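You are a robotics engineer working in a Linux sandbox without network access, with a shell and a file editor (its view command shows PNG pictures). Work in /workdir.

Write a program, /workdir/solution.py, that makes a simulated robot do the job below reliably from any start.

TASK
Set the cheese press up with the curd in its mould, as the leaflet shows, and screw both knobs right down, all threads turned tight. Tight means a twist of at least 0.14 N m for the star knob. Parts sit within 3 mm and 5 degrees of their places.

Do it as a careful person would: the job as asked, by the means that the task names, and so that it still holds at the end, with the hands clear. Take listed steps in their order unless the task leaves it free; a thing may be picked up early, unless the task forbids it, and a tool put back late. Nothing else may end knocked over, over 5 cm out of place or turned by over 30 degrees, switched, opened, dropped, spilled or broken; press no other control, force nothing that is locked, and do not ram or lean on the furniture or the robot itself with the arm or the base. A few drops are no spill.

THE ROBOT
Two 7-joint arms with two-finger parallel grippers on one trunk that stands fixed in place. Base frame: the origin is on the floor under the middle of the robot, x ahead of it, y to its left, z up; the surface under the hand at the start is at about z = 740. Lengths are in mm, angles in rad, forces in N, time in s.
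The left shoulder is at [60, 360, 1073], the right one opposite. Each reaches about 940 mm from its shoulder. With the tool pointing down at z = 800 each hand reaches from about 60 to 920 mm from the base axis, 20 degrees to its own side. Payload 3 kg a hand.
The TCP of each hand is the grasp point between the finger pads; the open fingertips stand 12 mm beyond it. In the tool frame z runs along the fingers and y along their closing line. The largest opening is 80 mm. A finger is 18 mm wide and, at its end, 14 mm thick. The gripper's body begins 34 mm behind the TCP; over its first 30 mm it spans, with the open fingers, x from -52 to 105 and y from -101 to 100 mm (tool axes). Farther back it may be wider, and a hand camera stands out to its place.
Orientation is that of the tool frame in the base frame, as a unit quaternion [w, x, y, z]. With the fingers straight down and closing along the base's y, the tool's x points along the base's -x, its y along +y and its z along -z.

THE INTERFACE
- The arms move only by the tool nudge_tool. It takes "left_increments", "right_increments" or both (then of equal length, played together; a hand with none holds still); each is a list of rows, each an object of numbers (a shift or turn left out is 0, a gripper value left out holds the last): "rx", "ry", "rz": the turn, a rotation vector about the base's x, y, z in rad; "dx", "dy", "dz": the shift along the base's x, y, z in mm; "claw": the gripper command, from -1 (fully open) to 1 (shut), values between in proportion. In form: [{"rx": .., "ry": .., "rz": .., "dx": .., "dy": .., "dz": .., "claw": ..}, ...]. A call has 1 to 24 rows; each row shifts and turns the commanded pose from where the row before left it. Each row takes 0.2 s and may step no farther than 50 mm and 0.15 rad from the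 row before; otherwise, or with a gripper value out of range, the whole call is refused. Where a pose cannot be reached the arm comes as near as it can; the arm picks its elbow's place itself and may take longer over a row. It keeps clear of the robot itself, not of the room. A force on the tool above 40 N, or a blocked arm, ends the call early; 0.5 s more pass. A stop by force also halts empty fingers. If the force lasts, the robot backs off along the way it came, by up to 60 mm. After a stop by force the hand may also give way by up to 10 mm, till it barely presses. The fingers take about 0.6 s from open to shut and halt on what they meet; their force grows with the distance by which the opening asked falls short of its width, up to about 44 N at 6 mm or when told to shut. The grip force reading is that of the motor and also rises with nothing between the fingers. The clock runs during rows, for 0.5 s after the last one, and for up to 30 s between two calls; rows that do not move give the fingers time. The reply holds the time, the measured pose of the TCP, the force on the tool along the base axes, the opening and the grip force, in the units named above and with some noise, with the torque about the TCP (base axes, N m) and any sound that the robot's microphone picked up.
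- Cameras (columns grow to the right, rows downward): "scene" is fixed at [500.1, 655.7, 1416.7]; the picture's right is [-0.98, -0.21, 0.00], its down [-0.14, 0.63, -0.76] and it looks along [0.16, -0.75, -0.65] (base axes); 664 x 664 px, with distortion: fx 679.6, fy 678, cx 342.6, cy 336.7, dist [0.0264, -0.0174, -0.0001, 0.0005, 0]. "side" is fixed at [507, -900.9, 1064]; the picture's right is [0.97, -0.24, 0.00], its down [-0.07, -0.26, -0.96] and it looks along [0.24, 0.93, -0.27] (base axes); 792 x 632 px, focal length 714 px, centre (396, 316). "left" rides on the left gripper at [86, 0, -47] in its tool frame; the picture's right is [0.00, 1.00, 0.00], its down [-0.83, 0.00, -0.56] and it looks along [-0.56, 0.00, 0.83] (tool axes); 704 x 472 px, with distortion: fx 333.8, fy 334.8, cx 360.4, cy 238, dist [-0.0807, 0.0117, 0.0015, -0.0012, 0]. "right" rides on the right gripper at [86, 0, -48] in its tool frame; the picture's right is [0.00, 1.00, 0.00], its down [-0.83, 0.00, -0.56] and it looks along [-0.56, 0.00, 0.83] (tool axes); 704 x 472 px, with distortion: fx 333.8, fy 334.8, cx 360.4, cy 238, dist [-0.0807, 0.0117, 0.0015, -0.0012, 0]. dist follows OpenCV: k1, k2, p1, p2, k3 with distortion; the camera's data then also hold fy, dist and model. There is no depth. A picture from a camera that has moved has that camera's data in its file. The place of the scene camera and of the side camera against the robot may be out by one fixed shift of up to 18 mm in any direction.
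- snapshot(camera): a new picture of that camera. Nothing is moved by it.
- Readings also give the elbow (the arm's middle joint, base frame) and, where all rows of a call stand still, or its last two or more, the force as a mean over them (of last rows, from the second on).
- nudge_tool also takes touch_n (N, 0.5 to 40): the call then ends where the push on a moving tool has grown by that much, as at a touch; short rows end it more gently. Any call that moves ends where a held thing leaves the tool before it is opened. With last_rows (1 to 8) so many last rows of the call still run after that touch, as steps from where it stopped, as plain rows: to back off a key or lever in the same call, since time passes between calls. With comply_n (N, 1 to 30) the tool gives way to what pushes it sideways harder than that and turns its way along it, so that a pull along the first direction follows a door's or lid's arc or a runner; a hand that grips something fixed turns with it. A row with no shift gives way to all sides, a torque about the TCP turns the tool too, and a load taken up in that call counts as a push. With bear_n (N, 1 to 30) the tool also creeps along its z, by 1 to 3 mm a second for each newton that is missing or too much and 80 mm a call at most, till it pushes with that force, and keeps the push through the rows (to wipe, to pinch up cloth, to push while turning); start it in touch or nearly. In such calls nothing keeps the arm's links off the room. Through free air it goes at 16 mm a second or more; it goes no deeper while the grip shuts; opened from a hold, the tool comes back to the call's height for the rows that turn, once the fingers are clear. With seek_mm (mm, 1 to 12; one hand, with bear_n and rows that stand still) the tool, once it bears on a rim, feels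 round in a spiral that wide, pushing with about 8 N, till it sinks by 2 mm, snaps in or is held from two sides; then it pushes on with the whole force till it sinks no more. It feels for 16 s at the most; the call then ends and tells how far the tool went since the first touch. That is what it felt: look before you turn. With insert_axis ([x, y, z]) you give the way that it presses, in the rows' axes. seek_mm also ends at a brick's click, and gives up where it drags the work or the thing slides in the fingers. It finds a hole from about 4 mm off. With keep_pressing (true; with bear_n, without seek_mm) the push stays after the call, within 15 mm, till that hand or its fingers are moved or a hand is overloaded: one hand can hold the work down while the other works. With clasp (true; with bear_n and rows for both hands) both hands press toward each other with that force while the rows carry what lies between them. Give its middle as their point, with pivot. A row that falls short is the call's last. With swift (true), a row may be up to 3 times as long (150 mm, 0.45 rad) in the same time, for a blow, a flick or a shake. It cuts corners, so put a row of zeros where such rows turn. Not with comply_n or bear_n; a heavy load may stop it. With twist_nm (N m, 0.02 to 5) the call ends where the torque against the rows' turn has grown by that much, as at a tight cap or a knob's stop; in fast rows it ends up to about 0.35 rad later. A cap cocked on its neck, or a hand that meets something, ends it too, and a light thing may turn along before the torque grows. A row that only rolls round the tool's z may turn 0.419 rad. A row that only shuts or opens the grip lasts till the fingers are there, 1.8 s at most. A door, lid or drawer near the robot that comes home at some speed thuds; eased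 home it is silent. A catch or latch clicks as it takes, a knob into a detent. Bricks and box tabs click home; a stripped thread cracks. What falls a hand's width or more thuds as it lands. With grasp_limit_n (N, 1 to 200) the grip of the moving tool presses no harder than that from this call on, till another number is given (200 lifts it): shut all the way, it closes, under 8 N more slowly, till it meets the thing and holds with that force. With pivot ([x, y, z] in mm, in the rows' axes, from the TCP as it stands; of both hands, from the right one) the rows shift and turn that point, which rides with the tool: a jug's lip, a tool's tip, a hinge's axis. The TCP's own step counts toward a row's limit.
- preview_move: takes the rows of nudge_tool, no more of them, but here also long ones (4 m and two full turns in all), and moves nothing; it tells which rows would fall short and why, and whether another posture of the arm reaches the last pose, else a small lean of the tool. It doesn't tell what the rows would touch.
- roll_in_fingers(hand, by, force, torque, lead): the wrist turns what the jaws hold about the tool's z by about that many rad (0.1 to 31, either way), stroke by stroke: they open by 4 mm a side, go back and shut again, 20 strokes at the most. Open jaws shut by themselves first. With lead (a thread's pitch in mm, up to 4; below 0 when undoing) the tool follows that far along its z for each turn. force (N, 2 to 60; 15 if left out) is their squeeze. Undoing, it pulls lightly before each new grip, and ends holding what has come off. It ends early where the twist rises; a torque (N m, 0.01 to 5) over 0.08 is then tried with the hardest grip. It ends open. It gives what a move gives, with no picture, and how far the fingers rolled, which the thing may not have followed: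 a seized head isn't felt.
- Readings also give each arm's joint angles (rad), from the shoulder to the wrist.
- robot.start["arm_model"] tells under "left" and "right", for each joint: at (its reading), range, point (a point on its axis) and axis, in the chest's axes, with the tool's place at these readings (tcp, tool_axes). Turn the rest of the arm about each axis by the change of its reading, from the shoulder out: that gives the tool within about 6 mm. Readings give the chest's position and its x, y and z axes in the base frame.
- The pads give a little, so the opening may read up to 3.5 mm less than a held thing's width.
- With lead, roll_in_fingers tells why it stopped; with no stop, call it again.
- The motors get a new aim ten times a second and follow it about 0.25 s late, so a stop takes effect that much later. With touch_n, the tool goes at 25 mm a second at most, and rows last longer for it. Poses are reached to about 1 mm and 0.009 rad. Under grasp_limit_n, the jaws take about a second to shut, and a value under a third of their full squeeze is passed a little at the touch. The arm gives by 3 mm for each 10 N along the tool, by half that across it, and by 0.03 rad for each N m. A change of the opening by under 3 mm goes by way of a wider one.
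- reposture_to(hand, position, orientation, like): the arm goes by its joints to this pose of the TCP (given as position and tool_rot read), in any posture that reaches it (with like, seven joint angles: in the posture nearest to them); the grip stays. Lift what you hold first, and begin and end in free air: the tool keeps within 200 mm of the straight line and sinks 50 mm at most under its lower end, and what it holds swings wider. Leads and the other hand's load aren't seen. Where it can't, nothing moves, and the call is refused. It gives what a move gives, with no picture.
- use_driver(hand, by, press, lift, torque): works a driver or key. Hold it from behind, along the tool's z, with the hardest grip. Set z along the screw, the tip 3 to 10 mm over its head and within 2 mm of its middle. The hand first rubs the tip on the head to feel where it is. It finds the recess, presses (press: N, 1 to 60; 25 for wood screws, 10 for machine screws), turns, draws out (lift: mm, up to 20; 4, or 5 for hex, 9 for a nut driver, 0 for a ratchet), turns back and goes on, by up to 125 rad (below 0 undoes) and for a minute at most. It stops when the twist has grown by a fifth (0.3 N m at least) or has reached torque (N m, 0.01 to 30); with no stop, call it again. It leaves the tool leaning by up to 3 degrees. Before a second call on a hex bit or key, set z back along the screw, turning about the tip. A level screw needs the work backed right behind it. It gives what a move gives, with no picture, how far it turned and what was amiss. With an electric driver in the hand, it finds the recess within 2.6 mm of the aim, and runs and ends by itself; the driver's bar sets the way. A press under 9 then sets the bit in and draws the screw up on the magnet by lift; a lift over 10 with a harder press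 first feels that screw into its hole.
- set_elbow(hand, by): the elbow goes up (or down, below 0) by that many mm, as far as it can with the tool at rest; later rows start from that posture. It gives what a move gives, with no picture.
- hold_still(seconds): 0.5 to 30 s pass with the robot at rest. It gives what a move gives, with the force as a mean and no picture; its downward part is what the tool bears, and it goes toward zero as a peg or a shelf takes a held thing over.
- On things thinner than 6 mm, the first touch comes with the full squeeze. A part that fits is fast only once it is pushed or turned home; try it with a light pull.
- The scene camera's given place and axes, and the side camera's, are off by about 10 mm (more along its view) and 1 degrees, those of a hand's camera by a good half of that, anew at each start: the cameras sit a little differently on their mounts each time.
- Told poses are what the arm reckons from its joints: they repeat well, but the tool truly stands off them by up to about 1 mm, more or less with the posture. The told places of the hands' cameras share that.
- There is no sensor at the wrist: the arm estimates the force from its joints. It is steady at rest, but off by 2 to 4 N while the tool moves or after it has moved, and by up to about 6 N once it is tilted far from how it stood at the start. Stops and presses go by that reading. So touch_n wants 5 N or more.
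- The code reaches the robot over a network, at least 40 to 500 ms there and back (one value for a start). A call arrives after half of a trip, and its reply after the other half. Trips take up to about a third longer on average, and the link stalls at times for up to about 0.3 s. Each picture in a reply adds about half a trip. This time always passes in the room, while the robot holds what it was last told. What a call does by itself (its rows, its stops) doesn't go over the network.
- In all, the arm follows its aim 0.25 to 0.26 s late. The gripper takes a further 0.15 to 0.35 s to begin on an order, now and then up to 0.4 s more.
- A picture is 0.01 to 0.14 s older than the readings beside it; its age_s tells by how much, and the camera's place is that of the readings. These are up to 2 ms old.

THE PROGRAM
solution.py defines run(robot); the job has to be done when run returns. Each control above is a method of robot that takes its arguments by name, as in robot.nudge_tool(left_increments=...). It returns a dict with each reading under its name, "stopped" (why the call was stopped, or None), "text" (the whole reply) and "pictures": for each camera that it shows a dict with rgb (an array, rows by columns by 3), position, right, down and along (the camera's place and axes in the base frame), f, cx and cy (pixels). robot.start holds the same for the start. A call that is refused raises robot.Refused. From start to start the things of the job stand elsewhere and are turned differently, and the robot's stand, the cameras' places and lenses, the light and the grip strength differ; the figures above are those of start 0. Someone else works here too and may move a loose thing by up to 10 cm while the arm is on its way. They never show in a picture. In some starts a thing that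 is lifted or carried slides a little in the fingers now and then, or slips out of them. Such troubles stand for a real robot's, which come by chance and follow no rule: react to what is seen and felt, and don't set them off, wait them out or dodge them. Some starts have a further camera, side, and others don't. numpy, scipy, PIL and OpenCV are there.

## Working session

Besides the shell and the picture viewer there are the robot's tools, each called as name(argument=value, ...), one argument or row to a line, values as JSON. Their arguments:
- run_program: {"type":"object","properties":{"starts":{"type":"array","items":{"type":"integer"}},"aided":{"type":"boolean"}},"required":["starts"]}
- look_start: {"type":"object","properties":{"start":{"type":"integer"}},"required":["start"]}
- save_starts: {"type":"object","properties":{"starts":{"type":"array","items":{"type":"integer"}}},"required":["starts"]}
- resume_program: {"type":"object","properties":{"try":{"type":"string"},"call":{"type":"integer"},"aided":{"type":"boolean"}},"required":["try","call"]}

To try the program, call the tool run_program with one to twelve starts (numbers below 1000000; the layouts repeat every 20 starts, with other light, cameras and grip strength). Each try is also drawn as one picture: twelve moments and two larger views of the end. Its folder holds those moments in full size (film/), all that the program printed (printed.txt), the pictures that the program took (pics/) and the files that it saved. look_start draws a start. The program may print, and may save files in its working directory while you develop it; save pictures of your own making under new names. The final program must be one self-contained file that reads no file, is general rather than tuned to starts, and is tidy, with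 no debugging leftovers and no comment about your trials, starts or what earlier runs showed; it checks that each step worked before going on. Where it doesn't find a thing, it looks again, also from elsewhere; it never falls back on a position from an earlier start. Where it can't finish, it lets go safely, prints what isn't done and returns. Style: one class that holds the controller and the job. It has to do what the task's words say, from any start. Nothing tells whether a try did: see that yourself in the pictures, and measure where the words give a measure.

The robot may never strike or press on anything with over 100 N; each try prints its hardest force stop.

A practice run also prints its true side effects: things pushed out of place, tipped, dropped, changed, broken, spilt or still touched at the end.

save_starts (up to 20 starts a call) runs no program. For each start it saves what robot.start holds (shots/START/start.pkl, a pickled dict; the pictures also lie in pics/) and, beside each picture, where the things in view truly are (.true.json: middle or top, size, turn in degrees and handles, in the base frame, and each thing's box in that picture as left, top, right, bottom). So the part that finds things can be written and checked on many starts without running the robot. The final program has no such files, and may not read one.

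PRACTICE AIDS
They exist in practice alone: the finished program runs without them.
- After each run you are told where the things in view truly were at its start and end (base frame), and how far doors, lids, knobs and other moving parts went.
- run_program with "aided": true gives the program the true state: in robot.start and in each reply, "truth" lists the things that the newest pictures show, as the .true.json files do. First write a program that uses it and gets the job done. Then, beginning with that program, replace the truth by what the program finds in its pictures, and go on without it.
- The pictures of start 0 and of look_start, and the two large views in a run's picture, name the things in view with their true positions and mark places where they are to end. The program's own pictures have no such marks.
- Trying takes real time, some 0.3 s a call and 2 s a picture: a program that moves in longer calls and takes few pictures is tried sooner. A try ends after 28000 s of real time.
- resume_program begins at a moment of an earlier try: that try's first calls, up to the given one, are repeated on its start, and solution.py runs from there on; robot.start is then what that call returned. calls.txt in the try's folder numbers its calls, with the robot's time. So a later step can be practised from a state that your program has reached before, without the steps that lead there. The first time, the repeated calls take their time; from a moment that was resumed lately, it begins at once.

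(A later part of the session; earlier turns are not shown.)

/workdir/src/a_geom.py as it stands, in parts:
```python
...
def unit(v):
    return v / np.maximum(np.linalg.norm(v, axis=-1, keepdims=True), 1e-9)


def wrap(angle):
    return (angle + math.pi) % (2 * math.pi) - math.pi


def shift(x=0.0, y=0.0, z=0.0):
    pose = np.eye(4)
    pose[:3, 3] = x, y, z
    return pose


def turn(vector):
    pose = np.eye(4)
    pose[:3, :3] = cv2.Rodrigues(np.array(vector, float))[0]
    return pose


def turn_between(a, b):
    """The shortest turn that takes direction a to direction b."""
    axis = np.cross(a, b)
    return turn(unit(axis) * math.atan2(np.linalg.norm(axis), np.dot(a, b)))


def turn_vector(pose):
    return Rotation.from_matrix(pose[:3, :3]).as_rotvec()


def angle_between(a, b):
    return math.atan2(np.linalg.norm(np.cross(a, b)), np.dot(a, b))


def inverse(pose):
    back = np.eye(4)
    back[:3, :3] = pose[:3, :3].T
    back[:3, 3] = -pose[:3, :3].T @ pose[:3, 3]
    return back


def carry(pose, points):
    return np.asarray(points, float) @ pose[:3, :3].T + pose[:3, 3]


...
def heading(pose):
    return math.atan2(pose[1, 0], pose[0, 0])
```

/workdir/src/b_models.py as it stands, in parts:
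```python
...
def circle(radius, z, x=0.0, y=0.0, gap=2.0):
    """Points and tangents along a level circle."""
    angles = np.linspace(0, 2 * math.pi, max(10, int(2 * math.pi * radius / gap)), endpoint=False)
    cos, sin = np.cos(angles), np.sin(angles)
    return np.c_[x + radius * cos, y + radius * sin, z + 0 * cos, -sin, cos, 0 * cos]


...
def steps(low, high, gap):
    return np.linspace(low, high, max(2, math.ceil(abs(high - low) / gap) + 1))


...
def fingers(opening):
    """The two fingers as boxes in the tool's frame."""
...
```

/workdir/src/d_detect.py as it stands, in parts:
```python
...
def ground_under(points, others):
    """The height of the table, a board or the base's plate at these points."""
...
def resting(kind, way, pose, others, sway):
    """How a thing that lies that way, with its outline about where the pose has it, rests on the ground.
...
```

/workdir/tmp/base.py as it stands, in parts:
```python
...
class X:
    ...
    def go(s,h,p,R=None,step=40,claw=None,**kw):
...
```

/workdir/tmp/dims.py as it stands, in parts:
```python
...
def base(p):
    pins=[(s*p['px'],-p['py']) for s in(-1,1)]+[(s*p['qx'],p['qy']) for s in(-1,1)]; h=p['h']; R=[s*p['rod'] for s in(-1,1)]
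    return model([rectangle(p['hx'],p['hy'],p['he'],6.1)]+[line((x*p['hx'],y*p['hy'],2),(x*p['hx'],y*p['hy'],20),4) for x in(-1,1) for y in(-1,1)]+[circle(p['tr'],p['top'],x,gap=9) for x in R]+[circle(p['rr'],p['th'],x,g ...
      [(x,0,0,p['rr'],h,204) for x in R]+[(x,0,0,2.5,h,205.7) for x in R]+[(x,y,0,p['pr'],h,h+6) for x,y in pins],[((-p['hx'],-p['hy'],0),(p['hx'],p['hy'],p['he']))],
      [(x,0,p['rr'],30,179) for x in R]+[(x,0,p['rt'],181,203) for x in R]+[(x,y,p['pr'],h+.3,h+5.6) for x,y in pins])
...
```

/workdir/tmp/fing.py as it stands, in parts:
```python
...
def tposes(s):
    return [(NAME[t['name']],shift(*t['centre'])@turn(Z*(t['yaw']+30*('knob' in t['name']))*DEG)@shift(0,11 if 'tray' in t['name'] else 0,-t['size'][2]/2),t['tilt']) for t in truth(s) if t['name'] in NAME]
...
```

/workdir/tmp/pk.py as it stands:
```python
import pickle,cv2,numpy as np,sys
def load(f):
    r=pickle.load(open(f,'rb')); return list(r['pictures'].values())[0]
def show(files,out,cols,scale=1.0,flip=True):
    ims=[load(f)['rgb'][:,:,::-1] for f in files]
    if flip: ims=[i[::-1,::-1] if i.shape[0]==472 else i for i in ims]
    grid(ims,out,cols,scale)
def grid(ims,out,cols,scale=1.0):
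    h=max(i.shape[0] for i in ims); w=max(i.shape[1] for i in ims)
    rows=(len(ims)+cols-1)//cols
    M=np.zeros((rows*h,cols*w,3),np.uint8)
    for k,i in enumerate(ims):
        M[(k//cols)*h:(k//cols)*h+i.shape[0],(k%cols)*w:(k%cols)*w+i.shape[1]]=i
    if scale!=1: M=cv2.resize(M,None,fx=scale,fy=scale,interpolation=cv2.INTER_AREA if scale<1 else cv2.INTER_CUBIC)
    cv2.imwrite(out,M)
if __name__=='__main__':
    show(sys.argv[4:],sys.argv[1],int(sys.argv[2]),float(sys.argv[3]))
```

```bash
cd /workdir && cat > src/e_plan.py <<'EOF'


# ---------------------------------------------------------------- reach, clearance, grips and paths

SHOULDERS = {"left": np.array([60.0, 360.0, 1073.0]), "right": np.array([60.0, -360.0, 1073.0])}
DOWN = turn(math.pi * Y)
LONGEST_STRETCH = 712.0
ROLL_RANGE = (-3.648, 2.077)
MAP_CORNER, MAP_SIZE = np.array([380, -800]), np.array([820, 1600])
MARGINS = (2, 4, 7, 11, 17, 26)


def lattice(xs, ys, zs):
    return np.array(list(itertools.product(xs, ys, zs)), float)


# Points on the hand's body in the tool's frame: palm, flanks, the box, the camera, its stalk and the last link.
HAND = np.vstack([
    lattice(steps(-32, 32, 11), steps(-101, 101, 11), [-34]), lattice([-32, 32], steps(-101, 101, 11), [-56, -80, -102]),
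    lattice(steps(-32, 32, 11), [-101, 101], [-100]), lattice([-25, 25], steps(-97, 75, 12), [-124, -147]),
    lattice([-52, -42], steps(-20, 20, 11), [-39, -60, -82]), lattice(steps(73, 106, 11), steps(-17, 17, 12), [-36, -75]),
    lattice(steps(40, 68, 10), [-8, 8], [-52, -85]), *[circle(49, -z, gap=13)[:, :3] for z in (100, 130, 160, 190)]])
BALL = np.vstack([circle(58 * math.sin(a), -58 * math.cos(a), gap=26)[:, :3] for a in (0.5, 1.0, 1.55)] + [-58 * Z])


def finger_points(opening):
    """Points on the ends of the fingers and of their shoulders, in the tool's frame."""
    return np.vstack([lattice(steps(low[0], high[0], 4.5), steps(low[1], high[1], 4.7), [high[2]])
                      for low, high in fingers(opening).boxes])


def posture(hand, tools):
    """How an arm stands, elbow up, for each of these tool poses."""
    axis = tools[:, :3, 2]
    hub = tools[:, :3, 3] - 207 * axis - SHOULDERS[hand]
    forearm = unit(unit(hub) - 0.5 * Z)
    for _ in range(4):
        ahead = unit(forearm - (forearm * axis).sum(1, keepdims=True) * axis)
        wrist = hub - 88 * ahead
        stretch = np.linalg.norm(wrist, axis=1, keepdims=True)
        bend = np.arccos(np.clip((stretch ** 2 + 392.8 ** 2 - 326.6 ** 2) / (2 * 392.8 * stretch), -1, 1)) + 0.212
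        slope = np.arcsin(wrist[:, 2:] / stretch) - bend
        forearm = np.cos(slope) * unit(wrist * (1, 1, 0)) + np.sin(slope) * Z
    roll = np.arctan2(-(ahead * tools[:, :3, 1]).sum(1), -(ahead * tools[:, :3, 0]).sum(1))
    roll = np.where(roll > sum(ROLL_RANGE) / 2 + math.pi, roll - 2 * math.pi, roll)
    return Record(wrist=wrist + SHOULDERS[hand], stretch=stretch[:, 0], ahead=ahead, forearm=forearm, roll=roll,
                  sideways=np.cross(ahead, axis), flex=np.arccos(np.clip((forearm * axis).sum(1), -1, 1)))


def strain(hand, tools):
    """A cost for each tool pose: low well within reach, endless beyond it or over at the other arm's side."""
    arm = posture(hand, tools)
    spare = np.minimum(arm.roll - ROLL_RANGE[0], ROLL_RANGE[1] - arm.roll)
    lean = np.arccos(np.clip(-tools[:, 2, 2], -1, 1))
    cost = (np.maximum(arm.stretch - 675, 0) / 20) ** 2 + 4 * np.maximum(0.5 - spare, 0) + 0.6 * (lean / 0.35) ** 2
    fine = (arm.stretch < LONGEST_STRETCH) & (spare > 0.15) & (arm.flex > 0.3) & (lean < 1.0)
    return np.where(fine & (tools[:, 1, 3] * np.sign(SHOULDERS[hand][1]) > -260), cost + 0.05 * np.abs(arm.roll), math.inf)


def map_cells(points):
    cells = np.clip((points[..., :2] - MAP_CORNER + 0.5).astype(np.int32), 0, MAP_SIZE - 1)
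    return cells[..., 0] * MAP_SIZE[1] + cells[..., 1]


def relief(things):
    """Height maps of the things on the table, one for each margin by which they are widened."""
    heights = np.full(MAP_SIZE.prod(), TABLE, np.float32)
    for thing in things:
        points = carry(thing.pose, SHAPES[thing.kind].skin)
        np.maximum.at(heights, map_cells(points), points[:, 2].astype(np.float32))
    maps = [heights.reshape(MAP_SIZE)]
    for growth in np.diff(MARGINS, prepend=0):
        maps.append(cv2.dilate(maps[-1], cv2.getStructuringElement(cv2.MORPH_ELLIPSE, (2 * growth + 1,) * 2)))
    return [heights.ravel() for heights in maps[1:]]


def spread_out(tools, points):
    return points.astype(np.float32) @ tools[:, :3, :3].transpose(0, 2, 1).astype(np.float32) + tools[:, None, :3, 3]


def rises(maps, hand, tools, opening, load=None):
    """How far each tool pose would have to rise for the arm to clear everything, by ever wider margins."""
    arm = posture(hand, tools)
    balls = [arm.wrist + a * arm.ahead - b * arm.forearm + c * arm.sideways for a, b, c in (
        (0, 0, -70), (0, 0, -25), (0, 0, 25), (0, 0, 70), (45, 0, 0), (0, 60, -45), (0, 60, 45), (0, 125, -30),
        (0, 125, 30), (0, 190, 0), (0, 255, 0))]
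    groups = [(spread_out(tools, finger_points(opening)), 1.0, (0, 1, 2, 4)), (spread_out(tools, HAND), 4.0, (2, 3, 4, 5)),
              ((np.stack(balls, 1)[:, :, None] + BALL).reshape(len(tools), -1, 3), 8.0, (4, 5, 5, 5))]
    if load is not None:
        groups.append((spread_out(tools, load), 1.0, (0, 1, 2, 4)))
    needs = []
    for points, gap, levels in groups:
        cells = map_cells(points)
        needs.append([(maps[level][cells] - points[..., 2]).max(1) + gap for level in levels])
    return np.max(needs, 0)


def raised(tools, heights):
    tools = np.array(tools)
    tools[..., 2, 3] += heights
    return tools


def judge(maps, hand, tools, opening, give, per_mm, headroom):
    """The cost of each tool pose and the rise that it needs, of which give is allowed.
    The arm must also reach the pose raised by the headroom."""
    cost, rise = np.maximum(strain(hand, tools), strain(hand, raised(tools, headroom))), np.zeros(len(tools))
    fine = np.flatnonzero(np.isfinite(cost))
    for some in np.array_split(fine, len(fine) // 400 + 1) if len(fine) else ():
        needs = np.maximum(rises(maps, hand, tools[some], opening)[:3], 0)
        options = np.where(needs <= give, per_mm * needs + 1.5 * (needs[:, None] < needs - 0.5).sum(1), math.inf)
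        rise[some] = np.take_along_axis(needs, options.argmin(0)[None], 0)[0]
        cost[some] += options.min(0)
    return cost, rise


def handling(width, tips, seat, entry, drop=1.0, force=200.0, support="base"):
    """width: between the pads. tips: how far the fingertips stay over the part's underside.
    seat, entry: that underside's height over the base's, when home and when it first meets the press.
    drop: how far it may slide home after it is let go. support: what it is centred on."""
    return Record(width=width, tips=tips, seat=seat, entry=entry, drop=drop, force=force, support=support)


HANDLING = {
    "tray": handling(3, 4.5, 22.5, 31), "mould": handling(64, 36, 25.5, 32, support="tray"),
    "curd": handling(54, 35, 25.5, 90, 40, 4.5, "mould"), "follower": handling(16, 12, 73.5, 90, 8, support="mould"),
    "pusher": handling(35.6, 17, 81, 101, 8, support="follower"), "oak bar": handling(40, 3, 116, ROD_TOP, 52),
    "spring": handling(15.6, 14, 134, ROD_TOP, 22), "red bar": handling(24, 1.5, 164, ROD_TOP, 14),
    "collar": handling(22, 1.5, 176, ROD_TOP, 6), "knob": handling(34, 4.5, 197, ROD_TOP),
}


def grip_pose(tips, lean):
    """The tool leaning about its closing line, its fingers' lowest point at height tips, its pads on the z axis."""
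    pose = turn(lean * Y) @ DOWN
    lowest = carry(pose, finger_points(0))[:, 2].min()
    pads = carry(pose, (float(np.clip(-9 * lean, -4, 4)), 0, 7))
    return shift(-pads[0], 0, tips - lowest) @ pose


def grips_for(kind):
    """The ways to hold a part, as tool poses in its frame; their costs; whether each is square enough to fit it;
    and the turns about its axis that leave the part the same."""
    tips, found = HANDLING[kind].tips, []
    if kind == "tray":
        for angle, side, lean, shallow in itertools.product(range(-60, 241, 10), (-1, 1), range(-30, 31, 15), (0, 6)):
            site = turn(angle * DEG * Z) @ shift(50.5) @ turn(side * math.pi / 2 * Z)
            found.append((site @ grip_pose(tips + shallow, lean * DEG), 0.15 * shallow + abs(lean) / 30, True))
        turns = [0]
    elif kind.endswith("bar"):
        for along, lean, skew in itertools.product(range(-72, 73, 12), range(-36, 37, 9), range(-32, 33, 16)):
            found.append((shift(along) @ turn(skew * DEG * Z) @ grip_pose(tips, lean * DEG),
                          (along / 35) ** 2 + abs(skew) / 8, skew == 0 and abs(along) < 50))
        turns = [0, 180]
    else:
        found = [(grip_pose(tips, lean * DEG), 0.0, True) for lean in range(-42, 43, 6)]
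        turns = range(0, 360, 10)
    poses, costs, square = (np.array(column) for column in zip(*found))
    return Record(poses=poses, costs=costs, square=square, turns=np.array([turn(a * DEG * Z) for a in turns]))


GRIPS = {kind: grips_for(kind) for kind in PARTS}


def best_turns(maps, hand, kind, pose, grips, opening, give, per_mm, headroom, window=0):
    """For each grip, the cheapest tool pose that holds the part at this pose, with its cost and its rise.
    With a window, so many turns to either side must be possible too."""
    tools = pose @ GRIPS[kind].turns[:, None] @ grips[None]
    cost, rise = (a.reshape(tools.shape[:2]) for a in judge(maps, hand, tools.reshape(-1, 4, 4), opening, give,
                                                            per_mm, headroom))
    cost = np.max([np.roll(cost, k, 0) for k in range(-window, window + 1)], 0) + 1e-3 * np.minimum(cost, 99)
    best = cost.argmin(0), np.arange(len(grips))
    return Record(tools=tools[best], costs=cost[best], rises=rise[best])


def picks(maps, hand, kind, pose):
    """For each grip, the best way to take a part at this pose, with the fingers wide open or else less so."""
    how, best = HANDLING[kind], None
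    give = float(np.clip(SHAPES[kind].height - how.tips - 4.5, 0, 7))
    for gap, extra in ((14 if kind == "tray" else 20, 0.0), (9, 1.0)):
        opening = min(80, how.width + gap + 10 * kind.endswith("bar") * (not extra))
        found = best_turns(maps, hand, kind, pose, GRIPS[kind].poses, opening, give, 0.5, 60)
        found.costs, found.openings = found.costs + extra + GRIPS[kind].costs, np.full(len(found.costs), opening)
        best = best or found
        better = found.costs < best.costs
        for key, values in vars(found).items():
            getattr(best, key)[better] = values[better]
    return best


def seatings(maps, hand, kind, seat, grips):
    """For each grip, the best way to let a part go at its seat in the press."""
    how = HANDLING[kind]
    found = best_turns(maps, hand, kind, seat, grips, how.width + 7, how.drop, 0.06, how.entry - how.seat + 14,
                       3 * (kind == "knob"))
    found.costs += 2 * np.maximum(-found.tools[:, 2, 0], 0)
    return found


def set_downs(maps, hand, kind, spot, grips):
    """For each grip, the best way to set a part down on a free spot."""
    return best_turns(maps, hand, kind, spot, grips, min(80, HANDLING[kind].width + 12), 2.5, 0.5, 60)


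def sweep(hand, start, goal, count):
    """Tool poses from start to goal: round the shoulder, and with a roll that the wrist's range allows."""
    ends = []
    for tool, roll in zip((start, goal), posture(hand, np.array([start, goal])).roll):
        x, y, z = tool[:3, 3] - SHOULDERS[hand]
        bearing = math.atan2(y, x)
        local = turn(-bearing * Z) @ tool
        lean = turn_between(-Z, local[:3, 2])
        twist = roll + wrap(heading(inverse(lean) @ local @ DOWN) - roll)
        ends.append(np.r_[bearing, math.hypot(x, y), z, twist, turn_vector(lean)])
    return np.array([shift(*SHOULDERS[hand]) @ turn(e[0] * Z) @ shift(e[1], 0, e[2]) @ turn(e[4:]) @ turn(e[3] * Z) @ DOWN
                     for e in np.linspace(*ends, count)])


def arch(heights):
    """The lowest line without a hollow that lies over these heights."""
    line_, places = np.array(heights, float), np.arange(len(heights))
    for a, b in itertools.combinations(places, 2):
        line_[a:b + 1] = np.maximum(line_[a:b + 1], np.interp(places[a:b + 1], (a, b), (heights[a], heights[b])))
    return line_


def route(maps, hand, start, goal, opening, load, floor):
    """Tool poses from over the start to over the goal, clear of everything, with nothing under the floor."""
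    turning = np.ptp(posture(hand, np.array([start, goal])).roll) + angle_between(start[:3, 2], goal[:3, 2])
    tools = sweep(hand, start, goal, int(max(np.linalg.norm((goal - start)[:2, 3]) / 14, turning / 0.1)) + 2)
    lowest = finger_points(opening) if load is None else np.vstack([finger_points(opening), load])
    heights = np.full(len(tools), -math.inf)
    heights[[0, -1]] = start[2, 3], goal[2, 3]
    for _ in range(5):
        need = np.maximum(rises(maps, hand, tools, opening, load)[3] + 12, floor - spread_out(tools, lowest)[..., 2].min(1))
        need = np.pad(tools[:, 2, 3] + need, 1, "edge")
        heights = arch(np.max([heights, need[:-2], need[1:-1], need[2:]], 0))
        tools[:, 2, 3] = heights
        excess = np.maximum(posture(hand, tools).stretch - LONGEST_STRETCH, 0)
        if excess.max() < 0.5:
            break
        tools[:, :3, 3] -= 1.1 * excess[:, None] * unit((tools[:, :3, 3] - SHOULDERS[hand]) * (1, 1, 0))
    return tools
EOF
cat > tmp/z.py <<'EOF'
from dev import *
import time
R=[]
for f in sorted(glob.glob('runs/00[347]_start*/*.pkl')):
    r=pickle.load(open(f,'rb'))
    if 'read' in r:
        for h in('left','right'):
            d=r['read']; q=d[h+'_tool_rot']; T=shift(*d[h+'_position']); T[:3,:3]=Rotation.from_quat([*q[1:],q[0]]).as_matrix()
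            a=posture(h,T[None]); j=d[h+'_joint angles']
            R.append((a.roll[0]-j[6],a.flex[0]-j[5],j[2],j[4],a.stretch[0],j[6]))
R=np.array(R); print(np.percentile(R,[0,5,50,95,100],axis=0)); print(len(HAND),len(BALL),len(finger_points(20)),{k:len(g.poses) for k,g in GRIPS.items()})
for l in(-.5,0,.5): g=grip_pose(0,l); f=carry(g,finger_points(0)); print(g[:3].ravel(), f[f[:,2].argmin()])
EOF
python3 tmp/z.py
```

```text
[[ -4.177  -0.081  -0.944  -0.621 399.813  -2.616]
 [ -1.523  -0.039  -0.517  -0.32  417.173  -0.872]
 [ -0.007  -0.001  -0.037  -0.023 457.448  -0.169]
 [  0.485   0.114   0.255   0.282 700.787   0.791]
 [  2.091   0.483   0.817   0.935 719.072   2.075]]
508 36 176 {'tray': 620, 'mould': 15, 'curd': 15, 'follower': 15, 'pusher': 15, 'oak bar': 585, 'spring': 15, 'red bar': 585, 'collar': 15, 'knob': 15}
[-0.878  0.     0.479  0.154  0.     1.     0.     0.    -0.479  0.    -0.878 13.967] [  0.036 -14.      0.   ]
[-1.   0.   0.  -0.   0.   1.   0.   0.  -0.   0.  -1.  12.2] [  6.8 -14.    0. ]
[-0.878  0.    -0.479 -0.154  0.     1.     0.     0.     0.479  0.    -0.878 13.967] [ -0.036 -14.      0.   ]
```

```bash
cd /workdir && cat > tmp/z.py <<'EOF'
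from dev import *
n=0
for f in sorted(glob.glob('runs/003_start0/*.pkl'))+sorted(glob.glob('runs/007_start2[47]/*.pkl')):
    r=pickle.load(open(f,'rb'))
    if 'read' in r:
        for h in r['pictures']:
            if h not in SHOULDERS: continue
            d=r['read']; q=d[h+'_tool_rot']; T=shift(*d[h+'_position']); T[:3,:3]=Rotation.from_quat([*q[1:],q[0]]).as_matrix()
            a=posture(h,T[None]); j=d[h+'_joint angles']
            print(f[-12:],h[0],T[:3,3].round(),T[:3,2].round(2),'roll %.2f flex %.2f st %.0f'%(a.roll[0],a.flex[0],a.stretch[0]),np.round(j,2))
EOF
python3 tmp/z.py | tail -32
```

```text
t0/knob0.pkl r [ 597. -256.  818.] [-0. -0. -1.] roll -0.19 flex 0.49 st 462 [ 0.01  0.44  0.17  2.22 -0.16  0.5   0.3 ]
t0/knob1.pkl r [ 572. -256.  809.] [ 0.48  0.   -0.88] roll -3.10 flex 0.12 st 501 [ 0.69  0.52 -0.52  2.53 -0.33 -0.36  0.64]
0/mould0.pkl l [819. 185. 908.] [-0.12  0.05 -0.99] roll -0.08 flex 1.53 st 719 [ 0.28  1.28 -0.21  0.4   0.18  1.59 -0.12]
0/mould1.pkl l [826. 165. 876.] [ 0.26 -0.14 -0.95] roll -0.35 flex 0.62 st 647 [ 0.33  0.86 -0.11  1.37  0.26  0.64 -0.42]
rt0/oak0.pkl r [ 853. -340.  873.] [ 0.  0. -1.] roll -0.02 flex 1.18 st 705 [-0.09  1.1   0.23  0.87 -0.22  1.19  0.1 ]
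rt0/oak1.pkl r [ 852. -340.  826.] [ 0.39 -0.   -0.92] roll -0.05 flex 0.38 st 637 [-0.12  0.94  0.17  1.43 -0.31  0.4   0.22]
t0/push0.pkl l [789.  62. 858.] [-0.01 -0.   -1.  ] roll -0.11 flex 1.14 st 700 [ 0.6   1.12 -0.42  0.91  0.41  1.18 -0.26]
t0/push1.pkl l [780.  74. 838.] [ 0.24 -0.24 -0.94] roll -0.66 flex 0.50 st 631 [ 0.58  0.89 -0.27  1.44  0.62  0.57 -0.84]
rt0/red0.pkl r [ 794. -315.  848.] [-0.2  -0.   -0.98] roll -0.05 flex 1.29 st 690 [-0.08  1.02  0.24  1.04 -0.2   1.3   0.13]
rt0/red1.pkl r [ 757. -315.  826.] [ 0.39 -0.   -0.92] roll -0.21 flex 0.16 st 545 [-0.06  0.69  0.1   1.88 -0.38  0.18  0.36]
rt0/rod0.pkl l [610.  61. 998.] [ 0.  0. -1.] roll 0.50 flex 0.98 st 554 [ 0.98  0.35 -0.54  1.85  0.21  1.    0.36]
rt0/rod1.pkl l [580.  60. 987.] [ 0.56  0.   -0.83] roll 1.41 flex 0.35 st 453 [ 1.44  0.21 -0.94  2.31 -0.62  0.24  1.13]
t0/tray0.pkl l [787. 290. 880.] [-0.34 -0.   -0.94] roll 0.08 flex 1.71 st 719 [ 0.1   1.22 -0.05  0.56  0.08  1.71  0.07]
t0/tray1.pkl l [801. 290. 833.] [-0.  0. -1.] roll 0.10 flex 0.93 st 657 [ 0.17  0.91 -0.11  1.31  0.1   0.93  0.05]
t0/tray2.pkl l [770. 290. 828.] [ 0.39 -0.   -0.92] roll 0.25 flex 0.19 st 560 [ 0.22  0.72 -0.11  1.83  0.11  0.19  0.04]
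t0/tray3.pkl l [792. 270. 831.] [ 0.1   0.27 -0.96] roll 1.62 flex 0.85 st 641 [ 0.63  0.97 -0.61  1.42  0.27  0.82  1.28]
24/left0.pkl l [ 654.   33. 1019.] [-0.27 -0.1  -0.96] roll 0.74 flex 1.43 st 653 [0.33 0.59 0.15 1.34 0.13 1.42 0.78]
24/left1.pkl l [ 657.  191. 1020.] [-0.25  0.17 -0.95] roll -0.27 flex 1.45 st 619 [ 0.16  0.45  0.18  1.54 -0.16  1.46 -0.22]
24/left2.pkl l [810. 301. 982.] [-0.12  0.   -0.99] roll 0.07 flex 1.45 st 700 [ 0.05  0.88  0.05  0.93 -0.03  1.45  0.09]
24/left3.pkl l [ 668.  460. 1020.] [-0.3   0.   -0.96] roll -0.14 flex 1.45 st 617 [-0.14  0.44 -0.01  1.55 -0.04  1.45 -0.14]
4/right0.pkl r [ 654.  -34. 1019.] [-0.28  0.1  -0.95] roll -0.74 flex 1.44 st 655 [0.32 0.6  0.17 1.33 0.12 1.43 0.79]
4/right1.pkl r [ 657. -192. 1020.] [-0.24 -0.17 -0.96] roll 0.28 flex 1.44 st 617 [ 0.14  0.45  0.2   1.55 -0.17  1.45 -0.23]
4/right2.pkl r [ 809. -300.  983.] [-0.11  0.01 -0.99] roll -0.07 flex 1.43 st 699 [ 0.04  0.87  0.07  0.94 -0.04  1.44  0.09]
4/right3.pkl r [ 669. -458. 1018.] [-0.3  -0.   -0.95] roll 0.13 flex 1.45 st 618 [-0.15  0.44  0.    1.55 -0.05  1.45 -0.13]
27/left0.pkl l [ 654.   33. 1019.] [-0.27 -0.1  -0.96] roll 0.74 flex 1.43 st 653 [0.35 0.59 0.12 1.34 0.15 1.43 0.78]
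27/left1.pkl l [ 656.  191. 1019.] [-0.25  0.17 -0.95] roll -0.27 flex 1.44 st 618 [ 0.18  0.45  0.15  1.54 -0.15  1.45 -0.23]
27/left2.pkl l [810. 300. 983.] [-0.12  0.   -0.99] roll 0.07 flex 1.45 st 700 [ 0.06  0.88  0.03  0.93 -0.01  1.45  0.08]
27/left3.pkl l [ 668.  460. 1018.] [-0.3  -0.   -0.95] roll -0.14 flex 1.45 st 617 [-0.12  0.44 -0.04  1.55 -0.03  1.45 -0.14]
7/right0.pkl r [ 654.  -33. 1019.] [-0.28  0.1  -0.96] roll -0.74 flex 1.44 st 655 [0.32 0.6  0.18 1.33 0.12 1.43 0.79]
7/right1.pkl r [ 656. -191. 1019.] [-0.24 -0.17 -0.96] roll 0.27 flex 1.44 st 617 [ 0.14  0.45  0.2   1.55 -0.17  1.44 -0.22]
7/right2.pkl r [ 811. -299.  983.] [-0.12  0.   -0.99] roll -0.08 flex 1.45 st 702 [ 0.04  0.89  0.07  0.92 -0.04  1.46  0.1 ]
7/right3.pkl r [ 669. -460. 1019.] [-0.3  -0.   -0.95] roll 0.14 flex 1.45 st 618 [-0.16  0.44  0.01  1.55 -0.05  1.45 -0.14]
```

```bash
cd /workdir
python3 - <<'EOF'
p='/workdir/src/e_plan.py'; s=open(p).read()
s=s.replace('''DOWN = turn(math.pi * Y)
''','''SIDES = {"left": 1, "right": -1}
DOWN = turn(math.pi * Y)
''')
s=s.replace("roll = np.arctan2(-(ahead","roll = SIDES[hand] * np.arctan2(-(ahead")
s=s.replace("np.sign(SHOULDERS[hand][1])","SIDES[hand]")
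s=s.replace("zip((start, goal), posture(hand, np.array([start, goal])).roll)","zip((start, goal), SIDES[hand] * posture(hand, np.array([start, goal])).roll)")
s=s.replace('''    poses, costs, square = (np.array(column) for column in zip(*found))
    return Record(poses=poses, costs=costs, square=square, turns=np.array([turn(a * DEG * Z) for a in turns]))
''','''    poses, costs, square = (np.array(column) for column in zip(*found))
    alone = Record(kind=kind, pose=shift(780, 360, TABLE))
    free = rises(relief([alone]), "left", alone.pose @ poses, min(80, HANDLING[kind].width + 30 - 16 * (kind == "tray")))[0] < 0.5
    return Record(poses=poses[free], costs=costs[free], square=square[free],
                  turns=np.array([turn(a * DEG * Z) for a in turns]))
''')
s=s.replace('''def sweep(hand''','''def free_spots(maps, kind, things, bare):
    """Poses at which a part would stand level on bare ground, with room round it."""
    skin = SHAPES[kind].skin
    footprint, spots = skin[::len(skin) // 150] * (1, 1, 0), []
    angles = range(0, 360, 30) if kind == "tray" else range(0, 180, 15) if kind.endswith("bar") else [0]
    for x, y in itertools.product(range(570, 800, 20), range(-560, 561, 20)):
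        ground = ground_under(np.array([[x, y, TABLE]]), things)[0]
        if ground > TABLE + 10 or maps[5][map_cells(np.array([x, y]))] > ground + 1.5:
            continue
        for angle in angles:
            pose = shift(x, y, ground) @ turn(angle * DEG * Z)
            points = carry(pose, footprint)
            cells = map_cells(points)
            if (maps[4][cells].max() < ground + 1.5 and bare[cells].mean() > 0.97
                    and ground_under(carry(pose, 1.1 * footprint), things).min() == ground):
                spots.append(pose)
    return spots


def cheapest(taking, leaving):
    """The cheapest hand and grip, given each hand's ways to take a part and to leave it."""
    hand = min(taking, key=lambda hand: (taking[hand].costs + leaving[hand].costs).min())
    costs, take = taking[hand].costs + leaving[hand].costs, taking[hand]
    k = costs.argmin()
    return Record(cost=costs[k], hand=hand, tool=raised(take.tools[k], take.rises[k]), opening=take.openings[k], spot=None)


def plan_move(part, seat, others, bare, hands=tuple(SIDES)):
    """How to take a part: straight to its seat or, where that is much easier, first to a free spot."""
    kind, grips = part.kind, GRIPS[part.kind]
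    maps, rest_maps = relief([part, *others]), relief(others)
    taking = {hand: picks(maps, hand, kind, part.pose) for hand in hands}
    seating = {hand: seatings(rest_maps, hand, kind, seat, grips.poses) for hand in SIDES}
    for ways in seating.values():
        ways.costs[~grips.square] = math.inf
    best = cheapest(taking, seating)
    if best.cost < 7:
        return best
    seat_costs = {hand: (ways.costs + grips.costs).min() for hand, ways in seating.items()}
    first = min(taking, key=lambda hand: taking[hand].costs.min())
    if best.cost < min(seat_costs.values()) + taking[first].costs.min() + 6:
        return best
    second, spots = min(seat_costs, key=seat_costs.get), free_spots(rest_maps, kind, others, bare)

    def rough_cost(spot):
        costs = np.linalg.norm((spot - part.pose)[:2, 3]) / 300
        for hand, ways in ((first, taking[first]), (second, seating[second])):
            tools = spot @ grips.turns[::len(grips.turns) // 6 + 1, None] @ grips.poses[np.argsort(ways.costs)[:3]]
            costs += min(50, strain(hand, tools.reshape(-1, 4, 4)).min())
        return costs

    for spot in sorted(spots, key=rough_cost)[:36:3]:
        leg = cheapest({first: taking[first]}, {first: set_downs(rest_maps, first, kind, spot, grips.poses)})
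        leg.cost += 4 + cheapest({second: picks(rest_maps, second, kind, spot)}, seating).cost
        if leg.cost < best.cost:
            best, leg.spot = leg, spot
    return best


def sweep(hand''')
open(p,'w').write(s)
EOF
cat > tmp/plan1.py <<'EOF'
from fing import *
import time,sys
ORDER=[('tray',0),('mould',0),('curd',0),('follower',0),('pusher',0),('oak bar',0),('spring',-80),('spring',80),('red bar',0),('collar',-80),('collar',80),('knob',-80),('knob',80)]
def world(s):
    TP=tposes(s); sh={5:-100,3:-50,6:-50,11:-50,18:-100,7:100,13:100,14:200,15:100,8:50,10:50,19:50}.get(s,0)
    O=[Record(kind=k,pose=T) for k,T,t in TP if k not in PARTS]
    for t in O:
        if t.kind=='base': t.pose[2,3]=TABLE
    if not any(t.kind=='peg board' for t in O): O.append(Record(kind='peg board',pose=shift(750,-315+sh,740)@turn(-Z*math.pi/2)))
    if not any(t.kind=='square board' for t in O): O.append(Record(kind='square board',pose=shift(750,245+sh,740)))
    O.append(Record(kind='leaflet',pose=shift(922,-30+sh,740)@RESTS['leaflet'][0].pose))
    G=list(O)
    for k,T,t in TP:
        if k in PARTS: O.append(Record(kind=k,pose=resting(k,RESTS[k][0],T,G,(0,0))))
    bare=np.ones(MAP_SIZE,bool); bare[:545-380]=0; bare[:,800+430+sh:]=0
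    return O,bare.ravel()
if __name__=='__main__':
  for s in [int(a) for a in sys.argv[1:]] or range(20):
    O,bare=world(s); base=[t for t in O if t.kind=='base'][0]; out=[]; t0=time.time(); done=[]
    for k,x in ORDER:
        seat=base.pose@shift(x,0,HANDLING[k].seat)
        part=min([t for t in O if t.kind==k and not any(t is d for d in done)],key=lambda t:np.linalg.norm(t.pose[:2,3]-seat[:2,3])); oth=[t for t in O if t is not part]; o=k[:3]+':'
        for it in range(3):
            p=plan_move(part,seat,oth,bare); g=inverse(part.pose)@p.tool
            o+=f"{p.hand[0].upper()}{p.cost:.0f}"+(f"<{math.asin(g[2,0])/DEG:.0f}" if abs(g[2,0])>.01 else '')
            if p.spot is None: break
            part.pose=p.spot; o+=f"@{p.spot[0,3]:.0f},{p.spot[1,3]:.0f}>"
        if p.spot is None and np.isfinite(p.cost):
            w=seatings(relief(oth),p.hand,k,seat,g[None]); 
            if w.rises[0]>1: o+=f"d{w.rises[0]:.0f}"
        part.pose=seat; done.append(part); out.append(o)
    print(s,'%.0fs'%(time.time()-t0),' '.join(out),flush=True)
EOF
export OMP_NUM_THREADS=1 OPENBLAS_NUM_THREADS=1
(python3 tmp/plan1.py 0 1 2 3 4 5 6 7 8 9 > tmp/o1.txt 2>&1 &  python3 tmp/plan1.py 10 11 12 13 14 15 16 17 18 19 > tmp/o2.txt 2>&1; wait; cat tmp/o1.txt tmp/o2.txt)
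```

```text
0 6s tra:L6@770,260>L2 mou:L6<-18@790,240>L0 cur:L2d30 fol:L0d5 pus:L2<-6 oak:R12<27@570,240>L4<9d30 spr:R1d15 spr:R1<6d16 red:R0 col:R0<6 col:R0 kno:R2<6 kno:R2
1 3s tra:L6 mou:L1<-6 cur:L3<-6d30 fol:L1<-6d5 pus:R3<-6 oak:R9<18d20 spr:L8<-30d13 spr:R1d15 red:R1<9d2 col:R10<36 col:R0 kno:Linf<-24 kno:R0
2 4s tra:L10<-15 mou:L0<-6 cur:L2<6d30 fol:L1<6d5 pus:L0<-6 oak:Linf<-18 spr:R1d15 spr:R6<30d13 red:R1<9 col:R0 col:R4<30 kno:R0 kno:R8@650,-140>L4<-24
3 6s tra:L12<-15@630,-80>R4 mou:L4@610,-60>R0 cur:L6@590,-60>R2d30 fol:R0d5 pus:R0 oak:R13<-18@650,-560>R3<9d30 spr:R2<-6d16 spr:R1<6d16 red:R0 col:R1<12 col:R0 kno:R1<-12 kno:R0
4 4s tra:L13<-15 mou:L1<-6 cur:L2d30 fol:L0d5 pus:Linf<-30 oak:R2<9d30 spr:R1d15 spr:R1<6d16 red:R0<9 col:R0 col:R1<12 kno:R0 kno:R0
5 3s tra:L2 mou:L6<-12 cur:L3<-6d30 fol:R1<6d5 pus:R0 oak:R8<9d30 spr:R1d15 spr:R1d15 red:R0 col:R0 col:R0 kno:R1<12 kno:R0
6 6s tra:L8 mou:L10<-30@630,-160>R0 cur:L6@610,-80>R2d30 fol:R0d5 pus:Linf<-30 oak:R10<27@610,-60>R2<9d30 spr:R2<-12d17 spr:R1<6d16 red:R0 col:R1<6 col:R0 kno:R1<-6 kno:R0
7 6s tra:L4 mou:L3<-6 cur:L3<-6d30 fol:L1<-6d5 pus:L1<-6 oak:R9@610,-20>L5<-9d49 spr:L1d15 spr:R3<-18d19 red:R6@630,-40>L2<-9d2 col:R4<30 col:R2<18 kno:L0 kno:R2<-18
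8 5s tra:L6<15 mou:L0 cur:L2d30 fol:L1<-6d5 pus:L0 oak:R12<27@570,60>L2<9d30 spr:Linf<-30 spr:R2<-12d17 red:R0 col:R0 col:R1<12 kno:R0 kno:R1<-12
9 5s tra:Linf<-15 mou:L0 cur:L2d30 fol:L0d5 pus:L6<-24@790,160>L0 oak:R8<18d36 spr:Linf<-30 spr:R1d15 red:R0 col:R0<6 col:R0<6 kno:R0 kno:R0<12
10 3s tra:L10<-15@770,300>L2 mou:L4<-6 cur:L3<-6d30 fol:L1<-6d5 pus:L1<-6 oak:L5<-9d51 spr:R1<-6d16 spr:L3<24d16 red:R4<-18d8 col:R0<6 col:R3<24 kno:R0<-6 kno:R5<-24
11 5s tra:L9<-15@630,-80>R2 mou:L6<-18@610,-80>R1 cur:L6@650,20>R2<-6d30 fol:R1<-6d5 pus:R0<6 oak:R6<18d14 spr:R10<36d11 spr:R2<12d17 red:R1 col:R7<30 col:R3<18 kno:R0 kno:R1<-12
12 3s tra:L8<-15@790,280>L3 mou:L3<6 cur:L3<6d30 fol:L1<6d5 pus:R0 oak:R8<-9d49 spr:L1d15 spr:R4<-24d16 red:R0 col:R0 col:R2<24 kno:R0 kno:R3<-24
13 4s tra:L4 mou:L1<-6 cur:L2<6d30 fol:L1<6d5 pus:L0<6 oak:R10<27@650,140>L2<9d30 spr:L5<-30d18 spr:R1d15 red:R1<9 col:R3<30 col:L0 kno:R5<-24 kno:R0
14 7s tra:L8@750,500>L4 mou:L0 cur:L2d30 fol:L0d5 pus:L0 oak:Linf<-18 spr:L1d15 spr:R3<-18d17 red:L0 col:Linf<-24 col:R1<18 kno:L0 kno:R3<-24
15 5s tra:L7@790,360>L3 mou:L1<6 cur:L2d30 fol:L0<6d5 pus:L0 oak:R2<9d30 spr:R1d15 spr:Linf<-30 red:R1<9 col:R0 col:R2<18 kno:R0 kno:L3<18
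16 4s tra:Linf<-15 mou:L6<-6@670,-120>R2 cur:L7<-12d30 fol:R1<-6d5 pus:L5<-12 oak:R9<18d20 spr:L2<-6d16 spr:R1<-6d16 red:R2<-9d2 col:L0<6 col:R0<6 kno:R2<-18 kno:R1<30
17 6s tra:L6<15 mou:L9<-30@650,-100>R0 cur:L5<-6d30 fol:R1<-6d5 pus:Linf<-30 oak:R11<27@710,-540>R3<18d20 spr:R3<-12d17 spr:R1d15 red:R1 col:Linf<-24 col:R1<-18 kno:R2<-12 kno:R0<6
18 4s tra:Linf<-15 mou:L0<-6 cur:L2<6d30 fol:R0d5 pus:R0 oak:Linf<-18 spr:R8<42d15 spr:R1d15 red:R0 col:R0 col:R0 kno:R0 kno:R0<6
19 5s tra:L9<30@790,300>L2 mou:L1 cur:L2<6d30 fol:L1<6d5 pus:L0<6 oak:Linf<-18 spr:R1d15 spr:R5<30d13 red:R1<-9d7 col:R0 col:R3<30 kno:R0 kno:R6<-24
```

```bash
cd /workdir && ls runs/005_start0/film runs/006_start0/film | head -30; python3 - <<'EOF'
import cv2,sys,glob
sys.path.insert(0,'tmp')
from pk import grid
a=cv2.imread('shots/0/pics/000_side.png'); b=cv2.imread('shots/2/pics/000_side.png')
f5=sorted(glob.glob('runs/005_start0/film/*')); f6=sorted(glob.glob('runs/006_start0/film/*'))
print(cv2.imread(f5[4]).shape)
grid([a,cv2.imread(f5[4]),cv2.imread(f6[4]),cv2.imread(f6[-1])],'tmp/m1.png',2,0.9)
EOF
```

```text
runs/005_start0/film:
00_0s.png
01_11s.png
02_26s.png
03_39s.png
04_51s.png
05_62s.png
06_83s.png
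07_94s.png
08_106s.png
09_120s.png
10_144s.png
11_146s.png

runs/006_start0/film:
00_0s.png
01_11s.png
02_18s.png
03_29s.png
04_34s.png
05_45s.png
06_51s.png
07_62s.png
08_96s.png
09_164s.png
10_175s.png
11_182s.png
(400, 640, 3)
```

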